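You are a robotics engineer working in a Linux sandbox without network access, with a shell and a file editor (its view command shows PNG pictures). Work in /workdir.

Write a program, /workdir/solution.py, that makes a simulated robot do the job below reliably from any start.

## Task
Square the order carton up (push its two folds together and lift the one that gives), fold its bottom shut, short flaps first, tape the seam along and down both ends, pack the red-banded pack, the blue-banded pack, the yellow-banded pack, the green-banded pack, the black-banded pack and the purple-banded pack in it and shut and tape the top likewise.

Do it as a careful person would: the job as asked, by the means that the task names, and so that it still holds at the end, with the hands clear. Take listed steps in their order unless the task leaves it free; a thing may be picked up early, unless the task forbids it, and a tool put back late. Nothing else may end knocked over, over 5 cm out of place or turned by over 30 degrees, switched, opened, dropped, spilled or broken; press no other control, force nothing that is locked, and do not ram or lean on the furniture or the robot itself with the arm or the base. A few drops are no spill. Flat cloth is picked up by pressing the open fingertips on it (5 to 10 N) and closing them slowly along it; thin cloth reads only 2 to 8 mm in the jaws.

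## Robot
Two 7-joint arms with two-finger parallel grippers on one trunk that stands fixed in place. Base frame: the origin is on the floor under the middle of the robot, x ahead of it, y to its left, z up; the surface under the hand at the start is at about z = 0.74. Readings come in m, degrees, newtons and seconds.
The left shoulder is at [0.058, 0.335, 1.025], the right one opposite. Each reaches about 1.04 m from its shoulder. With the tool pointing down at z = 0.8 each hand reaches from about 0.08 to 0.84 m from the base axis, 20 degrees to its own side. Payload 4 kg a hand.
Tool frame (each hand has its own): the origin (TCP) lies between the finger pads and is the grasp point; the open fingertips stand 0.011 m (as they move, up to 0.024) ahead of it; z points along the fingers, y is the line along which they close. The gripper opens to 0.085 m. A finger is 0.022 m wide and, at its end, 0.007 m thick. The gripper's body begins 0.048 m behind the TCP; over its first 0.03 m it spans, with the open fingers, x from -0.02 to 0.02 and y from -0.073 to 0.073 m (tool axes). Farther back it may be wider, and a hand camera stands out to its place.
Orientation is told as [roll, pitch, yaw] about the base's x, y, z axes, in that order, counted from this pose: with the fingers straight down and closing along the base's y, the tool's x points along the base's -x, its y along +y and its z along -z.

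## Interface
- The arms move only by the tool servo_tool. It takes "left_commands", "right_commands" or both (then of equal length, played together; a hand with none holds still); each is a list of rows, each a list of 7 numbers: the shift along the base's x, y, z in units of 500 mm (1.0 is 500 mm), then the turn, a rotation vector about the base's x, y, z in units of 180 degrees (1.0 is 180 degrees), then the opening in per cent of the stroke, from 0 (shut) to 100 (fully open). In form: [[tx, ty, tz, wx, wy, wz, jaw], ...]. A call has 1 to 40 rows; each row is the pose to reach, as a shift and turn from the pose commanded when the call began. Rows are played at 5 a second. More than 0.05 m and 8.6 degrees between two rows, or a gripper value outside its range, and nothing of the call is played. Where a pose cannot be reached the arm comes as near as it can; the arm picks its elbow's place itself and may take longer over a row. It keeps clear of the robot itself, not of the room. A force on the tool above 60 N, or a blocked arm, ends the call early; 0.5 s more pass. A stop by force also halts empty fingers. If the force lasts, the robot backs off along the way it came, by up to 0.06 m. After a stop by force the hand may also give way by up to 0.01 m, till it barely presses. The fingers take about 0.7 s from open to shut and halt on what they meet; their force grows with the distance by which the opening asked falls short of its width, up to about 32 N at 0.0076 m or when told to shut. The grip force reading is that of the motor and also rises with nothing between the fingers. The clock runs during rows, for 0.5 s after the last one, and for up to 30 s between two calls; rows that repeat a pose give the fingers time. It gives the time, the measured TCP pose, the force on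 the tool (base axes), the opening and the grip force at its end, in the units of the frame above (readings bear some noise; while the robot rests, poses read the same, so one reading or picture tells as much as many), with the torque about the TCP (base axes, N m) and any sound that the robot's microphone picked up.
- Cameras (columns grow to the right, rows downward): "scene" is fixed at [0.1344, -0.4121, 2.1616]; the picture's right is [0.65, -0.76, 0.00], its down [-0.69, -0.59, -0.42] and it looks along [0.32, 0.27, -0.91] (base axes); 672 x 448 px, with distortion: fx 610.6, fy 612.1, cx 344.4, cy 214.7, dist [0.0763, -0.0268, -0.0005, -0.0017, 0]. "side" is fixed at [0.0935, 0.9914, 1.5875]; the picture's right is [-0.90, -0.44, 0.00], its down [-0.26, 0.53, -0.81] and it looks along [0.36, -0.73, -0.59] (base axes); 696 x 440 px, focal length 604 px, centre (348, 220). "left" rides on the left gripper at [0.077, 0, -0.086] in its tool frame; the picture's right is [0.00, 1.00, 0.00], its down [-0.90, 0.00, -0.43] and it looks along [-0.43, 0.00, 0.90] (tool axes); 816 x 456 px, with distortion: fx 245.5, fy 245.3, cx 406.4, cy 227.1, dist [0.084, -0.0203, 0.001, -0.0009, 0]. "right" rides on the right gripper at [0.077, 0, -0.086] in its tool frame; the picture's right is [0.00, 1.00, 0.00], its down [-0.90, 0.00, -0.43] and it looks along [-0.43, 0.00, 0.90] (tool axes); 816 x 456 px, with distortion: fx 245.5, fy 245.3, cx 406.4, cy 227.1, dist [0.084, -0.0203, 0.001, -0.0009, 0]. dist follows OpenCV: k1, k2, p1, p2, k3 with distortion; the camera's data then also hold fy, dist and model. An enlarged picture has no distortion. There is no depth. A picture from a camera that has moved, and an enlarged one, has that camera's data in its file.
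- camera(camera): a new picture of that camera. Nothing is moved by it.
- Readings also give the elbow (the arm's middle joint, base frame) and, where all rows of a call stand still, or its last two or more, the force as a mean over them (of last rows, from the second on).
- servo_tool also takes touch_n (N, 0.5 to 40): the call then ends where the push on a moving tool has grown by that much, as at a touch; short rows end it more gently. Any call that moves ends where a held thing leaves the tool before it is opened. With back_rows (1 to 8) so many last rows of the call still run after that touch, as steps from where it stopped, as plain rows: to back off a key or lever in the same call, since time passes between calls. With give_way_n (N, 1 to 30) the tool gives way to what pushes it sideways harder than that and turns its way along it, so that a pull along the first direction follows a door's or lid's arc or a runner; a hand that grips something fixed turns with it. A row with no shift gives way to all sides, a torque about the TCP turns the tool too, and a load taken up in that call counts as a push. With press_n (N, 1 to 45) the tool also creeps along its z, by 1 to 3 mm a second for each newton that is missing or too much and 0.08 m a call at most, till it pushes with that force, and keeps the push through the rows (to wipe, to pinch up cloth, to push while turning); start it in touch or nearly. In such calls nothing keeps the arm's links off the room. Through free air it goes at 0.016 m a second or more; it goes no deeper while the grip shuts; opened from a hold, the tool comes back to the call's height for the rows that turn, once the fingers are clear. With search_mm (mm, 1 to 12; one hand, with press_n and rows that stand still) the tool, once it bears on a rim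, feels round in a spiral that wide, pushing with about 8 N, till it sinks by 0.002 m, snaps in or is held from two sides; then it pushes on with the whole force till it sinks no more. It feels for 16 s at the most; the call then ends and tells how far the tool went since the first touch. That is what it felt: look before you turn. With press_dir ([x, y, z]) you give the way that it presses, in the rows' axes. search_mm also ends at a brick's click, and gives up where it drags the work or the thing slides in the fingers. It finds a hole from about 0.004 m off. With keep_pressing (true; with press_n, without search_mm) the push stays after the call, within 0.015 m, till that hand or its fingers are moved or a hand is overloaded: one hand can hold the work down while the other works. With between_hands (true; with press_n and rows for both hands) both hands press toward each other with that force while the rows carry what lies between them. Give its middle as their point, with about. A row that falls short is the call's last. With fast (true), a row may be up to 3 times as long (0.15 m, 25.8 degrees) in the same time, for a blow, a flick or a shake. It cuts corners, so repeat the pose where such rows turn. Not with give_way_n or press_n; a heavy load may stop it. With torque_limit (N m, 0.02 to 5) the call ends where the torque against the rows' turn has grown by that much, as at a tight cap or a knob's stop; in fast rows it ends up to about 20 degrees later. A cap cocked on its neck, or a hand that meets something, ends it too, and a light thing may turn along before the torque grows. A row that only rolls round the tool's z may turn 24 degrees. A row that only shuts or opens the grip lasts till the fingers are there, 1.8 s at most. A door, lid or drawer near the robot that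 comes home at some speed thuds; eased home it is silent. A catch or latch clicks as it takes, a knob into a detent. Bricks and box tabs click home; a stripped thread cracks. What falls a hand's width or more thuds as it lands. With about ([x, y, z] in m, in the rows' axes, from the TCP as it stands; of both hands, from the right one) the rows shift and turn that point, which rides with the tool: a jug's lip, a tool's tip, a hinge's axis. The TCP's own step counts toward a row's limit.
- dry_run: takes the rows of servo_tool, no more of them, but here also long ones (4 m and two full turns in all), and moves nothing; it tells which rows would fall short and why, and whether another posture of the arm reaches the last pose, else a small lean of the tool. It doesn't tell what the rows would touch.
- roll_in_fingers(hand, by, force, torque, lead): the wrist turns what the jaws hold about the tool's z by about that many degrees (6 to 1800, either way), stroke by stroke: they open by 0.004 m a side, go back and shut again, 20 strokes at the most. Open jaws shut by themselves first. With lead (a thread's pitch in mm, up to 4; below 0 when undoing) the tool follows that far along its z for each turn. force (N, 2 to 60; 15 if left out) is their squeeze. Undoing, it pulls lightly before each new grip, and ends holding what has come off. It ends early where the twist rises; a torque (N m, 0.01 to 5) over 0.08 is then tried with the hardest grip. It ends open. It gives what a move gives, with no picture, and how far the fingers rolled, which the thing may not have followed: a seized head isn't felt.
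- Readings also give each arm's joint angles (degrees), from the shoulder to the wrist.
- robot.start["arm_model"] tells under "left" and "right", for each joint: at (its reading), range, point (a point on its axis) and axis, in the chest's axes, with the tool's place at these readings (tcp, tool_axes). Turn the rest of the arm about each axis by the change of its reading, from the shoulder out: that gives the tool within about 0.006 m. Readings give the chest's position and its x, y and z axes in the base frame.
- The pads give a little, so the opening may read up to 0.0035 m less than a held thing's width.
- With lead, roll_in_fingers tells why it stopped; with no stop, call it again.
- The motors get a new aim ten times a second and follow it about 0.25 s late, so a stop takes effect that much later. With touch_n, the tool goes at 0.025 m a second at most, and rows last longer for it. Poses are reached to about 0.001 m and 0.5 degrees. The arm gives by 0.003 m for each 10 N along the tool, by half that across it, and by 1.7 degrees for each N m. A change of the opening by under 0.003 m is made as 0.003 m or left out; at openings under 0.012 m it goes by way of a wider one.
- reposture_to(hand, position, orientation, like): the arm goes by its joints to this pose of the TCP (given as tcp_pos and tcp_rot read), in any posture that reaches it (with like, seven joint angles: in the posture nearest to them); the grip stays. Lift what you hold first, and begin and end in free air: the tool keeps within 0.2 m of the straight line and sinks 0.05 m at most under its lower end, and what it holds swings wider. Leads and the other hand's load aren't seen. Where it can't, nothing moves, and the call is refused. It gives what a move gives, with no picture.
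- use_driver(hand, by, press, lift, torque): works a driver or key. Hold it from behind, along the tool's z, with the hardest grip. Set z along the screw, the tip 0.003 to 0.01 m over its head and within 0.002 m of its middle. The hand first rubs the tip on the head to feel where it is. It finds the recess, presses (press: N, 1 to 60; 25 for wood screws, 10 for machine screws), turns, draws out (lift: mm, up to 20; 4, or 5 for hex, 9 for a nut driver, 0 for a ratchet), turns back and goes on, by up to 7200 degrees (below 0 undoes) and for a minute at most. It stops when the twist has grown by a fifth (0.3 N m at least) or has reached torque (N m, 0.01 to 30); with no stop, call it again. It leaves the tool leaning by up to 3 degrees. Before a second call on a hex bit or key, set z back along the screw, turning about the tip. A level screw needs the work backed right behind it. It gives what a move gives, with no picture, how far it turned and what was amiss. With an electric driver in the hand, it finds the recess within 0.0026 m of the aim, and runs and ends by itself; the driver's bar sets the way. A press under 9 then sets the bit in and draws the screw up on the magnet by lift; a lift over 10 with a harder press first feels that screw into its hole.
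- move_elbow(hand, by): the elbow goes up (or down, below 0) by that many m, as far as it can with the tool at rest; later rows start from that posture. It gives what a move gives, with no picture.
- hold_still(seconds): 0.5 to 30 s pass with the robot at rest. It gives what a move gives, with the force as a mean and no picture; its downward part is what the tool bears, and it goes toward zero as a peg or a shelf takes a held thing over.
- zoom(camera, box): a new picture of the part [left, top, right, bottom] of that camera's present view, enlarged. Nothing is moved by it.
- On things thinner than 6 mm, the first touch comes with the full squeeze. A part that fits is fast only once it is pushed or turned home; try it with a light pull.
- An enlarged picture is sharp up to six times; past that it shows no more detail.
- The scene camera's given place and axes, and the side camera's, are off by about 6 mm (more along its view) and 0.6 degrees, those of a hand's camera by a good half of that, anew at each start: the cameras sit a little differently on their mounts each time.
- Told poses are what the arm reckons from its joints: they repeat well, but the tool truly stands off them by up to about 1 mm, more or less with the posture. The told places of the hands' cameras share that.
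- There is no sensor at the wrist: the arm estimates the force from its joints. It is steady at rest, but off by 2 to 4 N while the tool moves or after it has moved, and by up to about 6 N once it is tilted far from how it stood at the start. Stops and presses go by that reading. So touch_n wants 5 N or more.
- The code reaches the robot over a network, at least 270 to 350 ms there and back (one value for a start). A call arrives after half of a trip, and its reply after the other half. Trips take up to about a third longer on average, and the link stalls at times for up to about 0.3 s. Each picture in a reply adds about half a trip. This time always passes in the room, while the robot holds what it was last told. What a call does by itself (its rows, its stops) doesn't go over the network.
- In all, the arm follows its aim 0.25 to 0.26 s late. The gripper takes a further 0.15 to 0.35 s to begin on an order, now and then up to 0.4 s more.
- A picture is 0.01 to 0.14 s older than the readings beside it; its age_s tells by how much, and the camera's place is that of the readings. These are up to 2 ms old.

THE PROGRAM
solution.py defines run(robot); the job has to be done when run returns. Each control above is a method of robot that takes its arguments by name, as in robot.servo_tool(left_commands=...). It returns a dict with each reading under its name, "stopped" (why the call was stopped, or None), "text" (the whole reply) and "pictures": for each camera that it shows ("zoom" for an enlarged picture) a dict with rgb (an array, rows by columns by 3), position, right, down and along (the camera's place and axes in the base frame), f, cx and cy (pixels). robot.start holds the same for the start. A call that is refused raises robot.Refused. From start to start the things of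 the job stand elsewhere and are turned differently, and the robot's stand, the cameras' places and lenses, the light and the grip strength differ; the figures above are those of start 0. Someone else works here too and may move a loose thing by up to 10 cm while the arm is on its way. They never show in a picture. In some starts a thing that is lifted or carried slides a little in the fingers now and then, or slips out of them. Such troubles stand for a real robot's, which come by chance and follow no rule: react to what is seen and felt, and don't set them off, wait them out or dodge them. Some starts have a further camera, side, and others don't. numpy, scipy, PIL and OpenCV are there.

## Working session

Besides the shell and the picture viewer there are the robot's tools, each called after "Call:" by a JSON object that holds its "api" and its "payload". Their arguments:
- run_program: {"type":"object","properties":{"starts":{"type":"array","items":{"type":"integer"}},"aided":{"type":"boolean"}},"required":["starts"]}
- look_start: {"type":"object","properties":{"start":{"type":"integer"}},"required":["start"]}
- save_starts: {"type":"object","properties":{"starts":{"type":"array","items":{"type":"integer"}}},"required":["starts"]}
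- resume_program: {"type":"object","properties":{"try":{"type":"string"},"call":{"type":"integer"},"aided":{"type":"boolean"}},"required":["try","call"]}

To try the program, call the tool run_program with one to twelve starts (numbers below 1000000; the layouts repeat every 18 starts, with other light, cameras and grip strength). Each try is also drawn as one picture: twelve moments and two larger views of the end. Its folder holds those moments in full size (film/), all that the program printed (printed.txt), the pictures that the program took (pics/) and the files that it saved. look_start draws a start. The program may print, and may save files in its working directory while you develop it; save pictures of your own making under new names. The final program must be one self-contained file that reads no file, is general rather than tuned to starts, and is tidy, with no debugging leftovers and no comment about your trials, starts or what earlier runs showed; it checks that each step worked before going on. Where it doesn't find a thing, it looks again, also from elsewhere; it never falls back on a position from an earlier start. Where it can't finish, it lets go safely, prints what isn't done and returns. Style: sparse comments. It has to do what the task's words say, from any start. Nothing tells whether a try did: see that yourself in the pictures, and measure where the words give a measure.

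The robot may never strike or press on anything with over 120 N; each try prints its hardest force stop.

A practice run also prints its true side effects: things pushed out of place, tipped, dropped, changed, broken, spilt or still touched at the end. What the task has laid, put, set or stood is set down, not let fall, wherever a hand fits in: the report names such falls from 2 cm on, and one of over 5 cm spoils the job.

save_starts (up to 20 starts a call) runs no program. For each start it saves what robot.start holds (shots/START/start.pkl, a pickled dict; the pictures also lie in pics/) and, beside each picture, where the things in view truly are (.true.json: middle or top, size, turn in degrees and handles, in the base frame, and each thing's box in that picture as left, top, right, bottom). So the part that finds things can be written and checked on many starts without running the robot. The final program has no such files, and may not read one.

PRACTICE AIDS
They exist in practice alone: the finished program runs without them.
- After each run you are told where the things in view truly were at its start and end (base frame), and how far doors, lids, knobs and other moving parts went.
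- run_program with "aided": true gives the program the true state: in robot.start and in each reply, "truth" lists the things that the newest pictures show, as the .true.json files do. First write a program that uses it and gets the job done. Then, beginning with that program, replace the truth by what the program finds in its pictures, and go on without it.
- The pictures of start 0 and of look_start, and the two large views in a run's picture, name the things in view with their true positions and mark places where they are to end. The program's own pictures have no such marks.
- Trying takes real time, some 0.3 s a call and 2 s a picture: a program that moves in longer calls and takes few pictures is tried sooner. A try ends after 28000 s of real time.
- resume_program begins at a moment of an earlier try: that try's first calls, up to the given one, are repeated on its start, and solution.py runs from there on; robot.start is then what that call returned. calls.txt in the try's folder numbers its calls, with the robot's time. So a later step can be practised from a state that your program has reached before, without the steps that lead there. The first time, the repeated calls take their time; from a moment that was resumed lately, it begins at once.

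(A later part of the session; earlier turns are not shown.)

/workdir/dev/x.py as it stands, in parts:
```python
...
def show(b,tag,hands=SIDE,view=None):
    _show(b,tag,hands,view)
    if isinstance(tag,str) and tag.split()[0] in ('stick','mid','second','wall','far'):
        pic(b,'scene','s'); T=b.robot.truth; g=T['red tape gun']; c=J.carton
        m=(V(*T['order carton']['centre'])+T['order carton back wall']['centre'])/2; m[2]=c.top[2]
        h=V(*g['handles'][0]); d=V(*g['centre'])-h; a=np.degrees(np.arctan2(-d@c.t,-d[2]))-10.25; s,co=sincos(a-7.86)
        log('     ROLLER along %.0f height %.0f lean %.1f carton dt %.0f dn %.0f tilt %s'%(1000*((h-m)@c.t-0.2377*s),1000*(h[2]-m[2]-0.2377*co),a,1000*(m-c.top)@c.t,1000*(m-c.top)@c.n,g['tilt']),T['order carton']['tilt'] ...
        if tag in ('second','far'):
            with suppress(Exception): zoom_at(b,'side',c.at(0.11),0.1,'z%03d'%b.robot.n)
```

Call:
{"api": "run_program", "payload": {"starts": [240,221,238,235], "aided": true}}

```text
start 240: the program ran to its end; ended at 876 s after 309 calls; force stops 0; side effects: none; picture: runs/081_start240/film.png
truly, at the start (base frame, m): order carton middle [0.535, 0.097, 0.742], turned -85.0 degrees; red-banded pack middle [0.404, 0.358, 0.765], turned 6.0 degrees; order carton inside top [0.473, 0.091, 0.833], turned -85.0 degrees; blue-banded pack middle [0.492, 0.326, 0.765], turned 0.0 degrees; yellow-banded pack middle [0.575, 0.322, 0.765], turned 2.0 degrees; green-banded pack middle [0.707, 0.309, 0.765], turned -2.0 degrees; black-banded pack middle [0.472, -0.497, 0.765], turned 95.0 degrees; purple-banded pack middle [0.758, -0.469, 0.765], turned 72.0 degrees; order carton back bottom flap middle [0.438, -0.093, 0.752],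 turned to 0.0 degrees (shut 90.0, open 0.0); order carton back wall middle [0.552, -0.082, 0.752], turned to 178.0 degrees (shut 90.0, open 0.0); order carton left bottom flap middle [0.423, 0.107, 0.749], turned to 0.0 degrees (shut 90.0, open 0.0); order carton left wall middle [0.533, 0.117, 0.749], turned to 2.0 degrees (shut 90.0, open 0.0); order carton front bottom flap middle [0.421, 0.086, 0.742], turned to 0.0 degrees (shut 90.0, open 0.0); order carton back top flap middle [0.665, -0.072, 0.752], turned to 0.0 degrees (shut 90.0, open 0.0); order carton left top flap middle [0.642, 0.127, 0.749], turned to 0.0 degrees (shut 90.0, open 0.0); red tape gun middle [0.588, -0.32, 0.769], turned -2.0 degrees
truly, at the end (base frame, m): order carton middle [0.54, -0.035, 0.899], turned -38.0 degrees; red-banded pack middle [0.404, 0.358, 0.765], turned 6.0 degrees; order carton inside top [0.597, 0.037, 0.961], turned -38.0 degrees; blue-banded pack middle [0.492, 0.326, 0.765], turned 0.0 degrees; yellow-banded pack middle [0.575, 0.331, 0.765], turned 1.0 degrees; green-banded pack middle [0.707, 0.309, 0.765], turned -2.0 degrees; black-banded pack middle [0.472, -0.497, 0.765], turned 95.0 degrees; purple-banded pack middle [0.758, -0.469, 0.765], turned 72.0 degrees; order carton left wall middle [0.507, 0.108, 0.899], turned to 91.9 degrees (shut 90.0, open 0.0); order carton left bottom flap middle [0.544, 0.081, 0.963], turned to 89.9 degrees (shut 90.0, open 0.0); order carton back bottom flap middle [0.621, 0.077, 0.967], turned to 90.2 degrees (shut 90.0, open 0.0); red tape gun middle [0.602, -0.319, 0.769], turned -1.0 degrees; order carton back wall middle [0.649, 0.113, 0.899], turned to 88.1 degrees (shut 90.0, open 0.0); order carton left top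 flap middle [0.507, 0.108, 0.789], turned to -0.0 degrees (shut 90.0, open 0.0); order carton front bottom flap middle [0.568, 0.001, 0.967], turned to 90.2 degrees (shut 90.0, open 0.0); order carton right bottom flap middle [0.645, -0.003, 0.963], turned to 89.9 degrees (shut 90.0, open 0.0)
truly, parts that move: order carton back bottom flap turns from 90 (shut) to 0 (open) degrees: 0 at the start, 0 to 90.3 on the way, 90.2 at the end; order carton back wall turns from 90 (shut) to 0 (open) degrees: 178 at the start, 45 to 178 on the way, 88.1 at the end; order carton left bottom flap turns from 90 (shut) to 0 (open) degrees: 0 at the start, -0.1 to 99.4 on the way, 89.9 at the end; order carton left wall turns from 90 (shut) to 0 (open) degrees: 2 at the start, 2 to 135 on the way, 91.9 at the end; order carton front bottom flap turns from 90 (shut) to 0 (open) degrees: 0 at the start, -0.1 to 90.5 on the way, 90.2 at the end; order carton back top flap turns from 90 (shut) to 0 (open) degrees: 0 at the start, -0.6 to 4.2 on the way, -0.4 at the end; order carton left top flap turns from 90 (shut) to 0 (open) degrees: 0 at the start, 0 to 0 on the way, -0 at the end; order carton front top flap turns from 90 (shut) to 0 (open) degrees: 0 at the start, 0 to 2 on the way, 1.5 at the end
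GAVE UP tape the bottom
5@93 troubles 3

start 221: the program ran to its end; ended at 1159 s after 407 calls; force stops 0; side effects: none; picture: runs/081_start221/film.png
truly, at the start (base frame, m): order carton middle [0.606, 0.177, 0.742], turned -85.0 degrees; red-banded pack middle [0.5, 0.457, 0.765], turned 6.0 degrees; order carton inside top [0.544, 0.172, 0.833], turned -85.0 degrees; blue-banded pack middle [0.593, 0.459, 0.765], turned 1.0 degrees; yellow-banded pack middle [0.677, 0.426, 0.765], turned 0.0 degrees; green-banded pack middle [0.762, 0.426, 0.765], turned 0.0 degrees; black-banded pack middle [0.545, -0.368, 0.765], turned 91.0 degrees; purple-banded pack middle [0.746, -0.413, 0.765], turned 74.0 degrees; order carton back bottom flap middle [0.509, -0.012, 0.752], turned to 0.0 degrees (shut 90.0, open 0.0); order carton back wall middle [0.622, -0.002, 0.752], turned to 178.0 degrees (shut 90.0, open 0.0); order carton front bottom flap middle [0.492, 0.167, 0.742], turned to 0.0 degrees (shut 90.0, open 0.0); order carton left bottom flap middle [0.495, 0.187, 0.749], turned to 0.0 degrees (shut 90.0, open 0.0); order carton back top flap middle [0.735, 0.008, 0.752], turned to 0.0 degrees (shut 90.0, open 0.0); order carton left wall middle [0.604, 0.197, 0.749], turned to 2.0 degrees (shut 90.0, open 0.0); red tape gun middle [0.714, -0.227, 0.769], turned -2.0 degrees; order carton front top flap middle [0.719, 0.187, 0.742], turned to 0.0 degrees (shut 90.0, open 0.0)
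truly, at the end (base frame, m): order carton middle [0.534, -0.056, 0.81], turned 148.0 degrees; green-banded pack middle [0.506, 0.064, 0.814], turned -29.0 degrees; order carton front top flap middle [0.558, -0.017, 0.878], turned to 90.2 degrees (shut 90.0, open 0.0); order carton right top flap middle [0.524, 0.06, 0.874], turned to 89.9 degrees (shut 90.0, open 0.0); order carton right wall middle [0.485, 0.082, 0.81], turned to 87.9 degrees (shut 90.0, open 0.0); order carton back top flap middle [0.601, 0.064, 0.878], turned to 90.2 degrees (shut 90.0, open 0.0); order carton left top flap middle [0.635, -0.013, 0.874], turned to 89.9 degrees (shut 90.0, open 0.0); order carton back wall middle [0.625, 0.103, 0.81], turned to 92.1 degrees (shut 90.0, open 0.0); order carton right bottom flap middle [0.524, 0.06, 0.745], turned to 89.7 degrees (shut 90.0, open 0.0); order carton left wall middle [0.675, -0.035, 0.81], turned to 87.9 degrees (shut 90.0, open 0.0); red tape gun middle [0.719, -0.228, 0.769], turned -2.0 degrees
truly, parts that move: order carton back bottom flap turns from 90 (shut) to 0 (open) degrees: 0 at the start, 0 to 90.3 on the way, 90 at the end; order carton back wall turns from 90 (shut) to 0 (open) degrees: 178 at the start, 45 to 178 on the way, 92.1 at the end; order carton front bottom flap turns from 90 (shut) to 0 (open) degrees: 0 at the start, 0 to 90.4 on the way, 90 at the end; order carton left bottom flap turns from 90 (shut) to 0 (open) degrees: 0 at the start, 0 to 100.1 on the way, 89.7 at the end; order carton back top flap turns from 90 (shut) to 0 (open) degrees: 0 at the start, 0 to 90.3 on the way, 90.2 at the end; order carton left wall turns from 90 (shut) to 0 (open) degrees: 2 at the start, 2 to 135 on the way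, 87.9 at the end; order carton front top flap turns from 90 (shut) to 0 (open) degrees: 0 at the start, -0.3 to 90.4 on the way, 90.2 at the end; order carton left top flap turns from 90 (shut) to 0 (open) degrees: 0 at the start, 0 to 101.9 on the way, 89.9 at the end
18@403 troubles 0

start 238: the program ran to its end; ended at 1156 s after 401 calls; force stops 0; side effects: none; picture: runs/081_start238/film.png
truly, at the start (base frame, m): order carton middle [0.628, 0.198, 0.742], turned -75.0 degrees; red-banded pack middle [0.446, 0.386, 0.765], turned 7.0 degrees; order carton inside top [0.568, 0.183, 0.833], turned -75.0 degrees; blue-banded pack middle [0.542, 0.426, 0.765], turned 0.0 degrees; yellow-banded pack middle [0.627, 0.426, 0.765], turned 0.0 degrees; green-banded pack middle [0.755, 0.436, 0.765], turned -1.0 degrees; black-banded pack middle [0.536, -0.395, 0.765], turned 92.0 degrees; purple-banded pack middle [0.777, -0.364, 0.765], turned 95.0 degrees; order carton back bottom flap middle [0.563, -0.004, 0.752], turned to 0.0 degrees (shut 90.0, open 0.0); red tape gun middle [0.63, -0.215, 0.769], turned -4.0 degrees; order carton back wall middle [0.673, 0.024, 0.752], turned to 178.0 degrees (shut 90.0, open 0.0); order carton front bottom flap middle [0.518, 0.17, 0.742], turned to 0.0 degrees (shut 90.0, open 0.0); order carton left bottom flap middle [0.517, 0.19, 0.749], turned to 0.0 degrees (shut 90.0, open 0.0); order carton left wall middle [0.623, 0.218, 0.749], turned to 2.0 degrees (shut 90.0, open 0.0); green hose plug middle [0.475, 0.717, 0.748], turned -180.0 degrees; white hose plug middle [0.555, 0.712, 0.748], turned -180.0 degrees
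truly, at the end (base frame, m): order carton middle [0.536, -0.053, 0.81], turned 149.0 degrees; order carton right top flap middle [0.526, 0.062, 0.874], turned to 89.9 degrees (shut 90.0, open 0.0); order carton front top flap middle [0.56, -0.014, 0.878], turned to 90.2 degrees (shut 90.0, open 0.0); order carton right wall middle [0.487, 0.085, 0.81], turned to 88.4 degrees (shut 90.0, open 0.0); order carton back top flap middle [0.604, 0.067, 0.878], turned to 90.2 degrees (shut 90.0, open 0.0); red tape gun middle [0.632, -0.213, 0.769], turned -4.0 degrees; order carton left top flap middle [0.638, -0.009, 0.874], turned to 89.9 degrees (shut 90.0, open 0.0); order carton back wall middle [0.628, 0.106, 0.81], turned to 91.6 degrees (shut 90.0, open 0.0); order carton left wall middle [0.678, -0.032, 0.81], turned to 88.4 degrees (shut 90.0, open 0.0)
truly, parts that move: order carton back bottom flap turns from 90 (shut) to 0 (open) degrees: 0 at the start, 0 to 90.3 on the way, 90 at the end; order carton back wall turns from 90 (shut) to 0 (open) degrees: 178 at the start, 45 to 178 on the way, 91.6 at the end; order carton front bottom flap turns from 90 (shut) to 0 (open) degrees: 0 at the start, 0 to 90.4 on the way, 90 at the end; order carton left bottom flap turns from 90 (shut) to 0 (open) degrees: 0 at the start, 0 to 99.4 on the way, 89.7 at the end; order carton left wall turns from 90 (shut) to 0 (open) degrees: 2 at the start, 2 to 135 on the way, 88.4 at the end; order carton left top flap turns from 90 (shut) to 0 (open) degrees: 0 at the start, 0 to 100.5 on the way, 89.9 at the end; order carton front top flap turns from 90 (shut) to 0 (open) degrees: 0 at the start, -1.5 to 90.4 on the way, 90.2 at the end; order carton right bottom flap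 turns from 90 (shut) to 0 (open) degrees: -0 at the start, -0 to 102.2 on the way, 89.8 at the end
18@397 troubles 0

start 235: the program ran to its end; ended at 1256 s after 429 calls; force stops 0; side effects: none; picture: runs/081_start235/film.png
truly, at the start (base frame, m): order carton middle [0.495, 0.07, 0.742], turned -90.0 degrees; red-banded pack middle [0.357, 0.326, 0.765], turned 0.0 degrees; order carton inside top [0.433, 0.07, 0.833], turned -90.0 degrees; blue-banded pack middle [0.442, 0.326, 0.765], turned 0.0 degrees; yellow-banded pack middle [0.527, 0.326, 0.765], turned 0.0 degrees; green-banded pack middle [0.612, 0.326, 0.765], turned 0.0 degrees; black-banded pack middle [0.415, -0.46, 0.765], turned 90.0 degrees; purple-banded pack middle [0.625, -0.46, 0.765], turned 90.0 degrees; order carton back wall middle [0.495, -0.11, 0.752], turned to 178.0 degrees (shut 90.0, open 0.0); order carton back bottom flap middle [0.381, -0.11, 0.752], turned to 0.0 degrees (shut 90.0, open 0.0); order carton back top flap middle [0.609, -0.11, 0.752], turned to 0.0 degrees (shut 90.0, open 0.0); order carton left wall middle [0.495, 0.09, 0.749], turned to 2.0 degrees (shut 90.0, open 0.0); order carton front bottom flap middle [0.381, 0.07, 0.742], turned to 0.0 degrees (shut 90.0, open 0.0); order carton left bottom flap middle [0.385, 0.09, 0.749], turned to 0.0 degrees (shut 90.0, open 0.0); order carton left top flap middle [0.605, 0.09, 0.749], turned to 0.0 degrees (shut 90.0, open 0.0); order carton front top flap middle [0.609, 0.07, 0.742], turned to 0.0 degrees (shut 90.0, open 0.0)
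truly, at the end (base frame, m): order carton middle [0.508, -0.012, 0.81], turned 154.0 degrees; red tape gun middle [0.497, -0.322, 0.769], turned 0.0 degrees; order carton right top flap middle [0.487, 0.101, 0.874], turned to 89.9 degrees (shut 90.0, open 0.0); order carton back top flap middle [0.564, 0.114, 0.878], turned to 90.2 degrees (shut 90.0, open 0.0); order carton right wall middle [0.445, 0.12, 0.81], turned to 88.5 degrees (shut 90.0, open 0.0); order carton back wall middle [0.584, 0.155, 0.81], turned to 91.5 degrees (shut 90.0, open 0.0); order carton front top flap middle [0.528, 0.029, 0.878], turned to 90.2 degrees (shut 90.0, open 0.0); order carton left top flap middle [0.605, 0.042, 0.874], turned to 89.9 degrees (shut 90.0, open 0.0); white hose plug middle [0.455, 0.612, 0.748], turned -180.0 degrees; green hose plug middle [0.375, 0.617, 0.748], turned -180.0 degrees
truly, parts that move: order carton back wall turns from 90 (shut) to 0 (open) degrees: 178 at the start, 45 to 178 on the way, 91.5 at the end; order carton back bottom flap turns from 90 (shut) to 0 (open) degrees: 0 at the start, 0 to 90.3 on the way, 90 at the end; order carton back top flap turns from 90 (shut) to 0 (open) degrees: 0 at the start, 0 to 90.3 on the way, 90.2 at the end; order carton left wall turns from 90 (shut) to 0 (open) degrees: 2 at the start, 2 to 135 on the way, 88.5 at the end; order carton front bottom flap turns from 90 (shut) to 0 (open) degrees: 0 at the start, 0 to 90.5 on the way, 90 at the end; order carton left bottom flap turns from 90 (shut) to 0 (open) degrees: 0 at the start, 0 to 99.8 on the way, 89.7 at the end; order carton left top flap turns from 90 (shut) to 0 (open) degrees: 0 at the start, 0 to 100.9 on the way, 89.9 at the end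; order carton front top flap turns from 90 (shut) to 0 (open) degrees: 0 at the start, -0.4 to 90.4 on the way, 90.2 at the end
18@413 troubles 0
```

```bash
cd /workdir; for r in runs/081_*; do echo $r; grep -E "^top|^mid|^second|^wall|^far .*w2.$|ROLLER|roller|TROUBLE|snap|== 17" $r/log.txt | sed 's/| l .*| r \[[^F]*F/F/; s/  */ /g' | cut -c1-100 | tr '\n' ';' | sed 's/ see /\n/g; s/ROLLER along/R/g; s/height //g; s/carton //g; s/#[0-9]* //g'; echo; done
```

```text
runs/081_start221
 R -435 -272 lean 79.8 dt 0 dn 4 tilt 0 90;
roller [0.023 0. ] -3/0.0 (81); R -128 -54 lean 0.1 dt -1 dn -2 tilt 89 90;top -1.1 F[-3.2 0. -4.1] w22;top 0.4 F[-3.4 0.7 -2.6] w22;top 6.4 F[-4.2 2.3 3.4] w22;mid 9.3 F[-2.3 0.2 6.3] w22; R -1 14 lean 15.7 dt -2 dn -2 tilt 89 90;second F[-3.4 0.6 -2.6] w22; R 136 -22 lean 56.3 dt -2 dn -1 tilt 89 90;wall F[-7.3 3.4 -3. ] w22; R 123 -26 lean 54.7 dt -3 dn 0 tilt 90 90;far F[-7.7 3.3 -2.2] w22; R 125 -77 lean 54.1 dt -3 dn 0 tilt 90 90; servo heard: snap; R -412 -183 lean 79.8 dt -0 dn 5 tilt 0 90;== 17 tape the top t982;
roller [0.018 0. ] -3/0.0 (85); R -127 -55 lean 0.1 dt -2 dn -1 tilt 89 90;top -0.3 F[-2.9 0.3 -3.7] w22;top 2.6 F[-3.1 0.5 -0.8] w22;top 8.1 F[-3.3 0.3 4.7] w22;mid 7.5 F[-2.9 -0.3 4.1] w22; R -3 13 lean 16.0 dt -2 dn -1 tilt 90 90;second F[-4.5 -0.2 -2.7] w22; R 133 -23 lean 56.4 dt -2 dn -1 tilt 89 90;wall F[-9.1 4.2 -3.9] w23; R 125 -30 lean 53.6 dt -3 dn -1 tilt 90 90;far F[-8.5 3.7 -3. ] w23; R 125 -82 lean 53.4 dt -3 dn -1 tilt 90 90; servo heard: snap;
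runs/081_start235
 R -399 -272 lean 79.8 dt 1 dn 7 tilt 0 90;
roller [0.012 0. ] -4/0.0 (91); R -128 -59 lean -0.0 dt -1 dn 1 tilt 90 90;top -3.5 F[ 2. -1.2 -3.4] w22;top 4.4 F[ 0.4 -0.5 4.5] w22;top 9.0 F[-0.5 -0.6 9.1] w22;mid 9.6 F[ 3.4 -2. 9.7] w22; R -6 13 lean 16.3 dt -1 dn 1 tilt 90 90;second F[-0.4 -2.6 0.3] w22; R 131 -13 lean 57.6 dt -1 dn 1 tilt 90 90;wall F[-5.8 4.2 -0.5] w22; R 126 -19 lean 54.9 dt -5 dn 2 tilt 90 90;far F[-3.2 2.9 -0.2] w22; R 124 -68 lean 55.7 dt -5 dn 2 tilt 90 90; servo heard: snap; R -391 -183 lean 79.8 dt -0 dn 5 tilt 0 90;== 17 tape the top t1026;
roller [0.012 0. ] -0/0.0 (95); R -128 -61 lean 0.4 dt -1 dn 1 tilt 91 90;top 2.6 F[ 3.3 -1. 1.6] w22;top 7.8 F[ 1.3 -1.9 6.8] w22;mid 10.5 F[ 2. -2.2 9.5] w22; R -3 13 lean 16.1 dt -1 dn 1 tilt 90 90;second F[ 2.6 -1.6 1.8] w22; R 134 -12 lean 57.5 dt -2 dn 0 tilt 90 90;wall F[-6. 2.4 0.3] w22; R 124 -17 lean 55.4 dt -2 dn 0 tilt 90 90;far F[-1.5 -0.1 2.4] w22; R 126 -68 lean 55.1 dt -3 dn 1 tilt 90 90; servo heard: snap;
runs/081_start238
 R -360 -272 lean 79.8 dt -2 dn 5 tilt 0 90;
roller [0.01 0. ] -2/0.0 (90); R -129 -63 lean 0.1 dt -1 dn 1 tilt 90 90;top 3.4 F[ 2.3 3.1 -0.7] w22;top 7.9 F[1.6 2.9 3.8] w22;mid 11.0 F[2.4 1.8 6.9] w22; R -6 13 lean 16.0 dt -2 dn 1 tilt 91 90;second F[ 1.2 3.3 -5.8] w22; R 133 -22 lean 56.9 dt -2 dn 2 tilt 89 90;wall F[-4.2 7.1 -3.9] w22; R 126 -28 lean 54.4 dt -4 dn 2 tilt 89 90;far F[-1.5 7.1 -2.6] w22; R 124 -77 lean 54.9 dt -4 dn 2 tilt 89 90; servo heard: snap; R -328 -183 lean 79.8 dt -1 dn 7 tilt 0 90;== 17 tape the top t992;
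roller [0.011 0. ] -0/0.0 (93); R -127 -60 lean -0.0 dt -3 dn 1 tilt 90 90;top 3.4 F[ 2. 3.2 -1.8] w22;top 8.1 F[0.9 3.1 2.9] w22;mid 9.4 F[2.7 1.6 4.2] w22; R -3 13 lean 16.1 dt -3 dn 1 tilt 90 90;second F[ 0.5 3.2 -4.2] w22; R 136 -20 lean 56.9 dt -3 dn 1 tilt 90 90;wall F[-2.7 7.6 -4.9] w22; R 124 -24 lean 54.9 dt -3 dn 1 tilt 90 90;far F[-2.7 5. -3.4] w22; R 124 -75 lean 55.0 dt -3 dn 1 tilt 89 90; servo heard: snap;
runs/081_start240
 R -402 -272 lean 79.8 dt 3 dn 10 tilt 0 90;
roller [0.004 0. ] -2/0.0 (89); R -125 -66 lean -0.8 dt -0 dn -0 tilt 90 90;top 3.5 F[ 3.4 -2.2 -0.9] w22;top 3.4 F[ 3.3 -3.9 -1. ] w22;top 7.3 F[ 2.6 -3.8 2.9] w22;mid 10.5 F[ 1. -0.1 6.1] w28; R -42 14 lean 26.6 dt 0 dn -1 tilt 80 90; servo heard: snap;second F[-0.3 0.7 -5.3] w22; R 128 -33 lean 55.1 dt -0 dn -3 tilt 83 90;wall F[-2.9 3.3 -5.4] w24; R 122 -45 lean 50.6 dt -2 dn -3 tilt 84 90;far F[-2.4 2.7 -3.4] w24; R 122 -96 lean 50.6 dt -2 dn -3 tilt 84 90;TROUBLE the tape does not cover the seam and both ends tape:1538 require:36;
roller [0.003 0. ] -2/0.0 (87); R -128 -66 lean -0.4 dt 2 dn -0 tilt 90 90;top 4.1 F[ 2.6 -2.9 0.2] w22;top 3.6 F[ 3.5 -2.8 -0.3] w22;top 7.1 F[ 2.8 -2.6 3.2] w22;mid 9.0 F[ 1.5 -1.2 5.1] w28; R -44 14 lean 26.6 dt 2 dn -1 tilt 81 90; servo heard: snap;second F[ 0.2 -0.4 -5.2] w22; R 123 -31 lean 55.9 dt 2 dn -1 tilt 84 90;wall F[-3.1 2.8 -5.5] w26; R 123 -52 lean 47.1 dt -1 dn -0 tilt 85 90;far F[-4.3 4.4 -1.9] w25; R 123 -98 lean 48.7 dt -4 dn -0 tilt 85 90;TROUBLE the tape does not cover the seam and both ends tape:1538 require:36;
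roller [0.004 0. ] -2/0.0 (94); R -128 -65 lean -0.2 dt 2 dn -0 tilt 91 90;top 7.7 F[ 1.3 -1.7 3.2] w22;mid 9.2 F[ 0.9 -1.1 4.7] w22; R -3 13 lean 15.4 dt 2 dn -0 tilt 90 90;second F[-0.2 0.3 -4.2] w22; R 132 -23 lean 56.1 dt 1 dn 1 tilt 87 90;wall F[-4.3 4.5 -4.3] w26; R 124 -43 lean 47.6 dt -1 dn 1 tilt 90 90; servo heard: snap;far F[-3.9 4.6 -1.8] w26; R 125 -91 lean 48.3 dt -3 dn 1 tilt 90 90;TROUBLE the tape does not cover the seam and both ends tape:1538 require:36;
```

```bash
cd /workdir && ls && wc -l dev/*.py && cat mkf mk2
```

```text
__pycache__
dev
lg
mk
mk2
mkf
mont.py
off
off.log
pics
pr
pv
runs
shots
solution.py
start0
tr.py
    10 dev/an1.py
    40 dev/bb.py
    43 dev/bc.py
    17 dev/bg.py
    16 dev/bg2.py
    37 dev/bk.py
    33 dev/bp.py
    20 dev/br.py
    17 dev/bs.py
    15 dev/bt.py
   553 dev/core.py
   390 dev/core_v1.py
   143 dev/dbg.py
    12 dev/e1.py
     9 dev/e2.py
    21 dev/e216.py
    12 dev/e216b.py
    15 dev/e3.py
    14 dev/e4.py
    10 dev/e5.py
     6 dev/e6.py
     4 dev/ed.py
    91 dev/fake.py
  1631 dev/final_068.py
  1683 dev/final_076.py
  1690 dev/final_077.py
    11 dev/fit.py
    13 dev/geo.py
     3 dev/hull.py
   520 dev/job.py
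   297 dev/job_v1.py
    39 dev/kin.py
    24 dev/lay.py
   176 dev/lib0.py
    10 dev/offall.py
    20 dev/p1.py
   332 dev/see.py
    27 dev/sh.py
  1723 dev/sol_063.py
   310 dev/steps.py
   263 dev/steps_v1.py
     8 dev/t1.py
    12 dev/t10.py
    23 dev/t11.py
    13 dev/t12.py
     9 dev/t13.py
    26 dev/t14.py
    11 dev/t2.py
    14 dev/t3.py
    28 dev/t4.py
    18 dev/t5.py
    17 dev/t6.py
    10 dev/t7.py
    12 dev/t8.py
     7 dev/t9.py
    16 dev/ts.py
    12 dev/tv.py
    10 dev/x.py
 10546 total
#!/bin/bash
cd /workdir; cat dev/core.py dev/see.py dev/steps.py dev/job.py | grep -v '^ *show(' > solution.py; python3 -m py_compile solution.py; python3 -m pyflakes solution.py 2>/dev/null; grep -n "show(" solution.py; wc solution.py
#!/bin/bash
# mk2 [RUN STEP [STOP]] ; extra code from dev/x.py
cd /workdir; cat dev/core.py dev/see.py dev/steps.py dev/job.py dev/dbg.py dev/x.py > solution.py
if [ -n "$1" ] && [ "$1" != - ]; then echo "STATE='$(cat runs/$1/state$2.txt)'" >> solution.py; grep -h "^== $2 " runs/$1/log.txt; fi
if [ -n "$3" ]; then echo "STOP=$3" >> solution.py; fi
python3 -m py_compile solution.py
```

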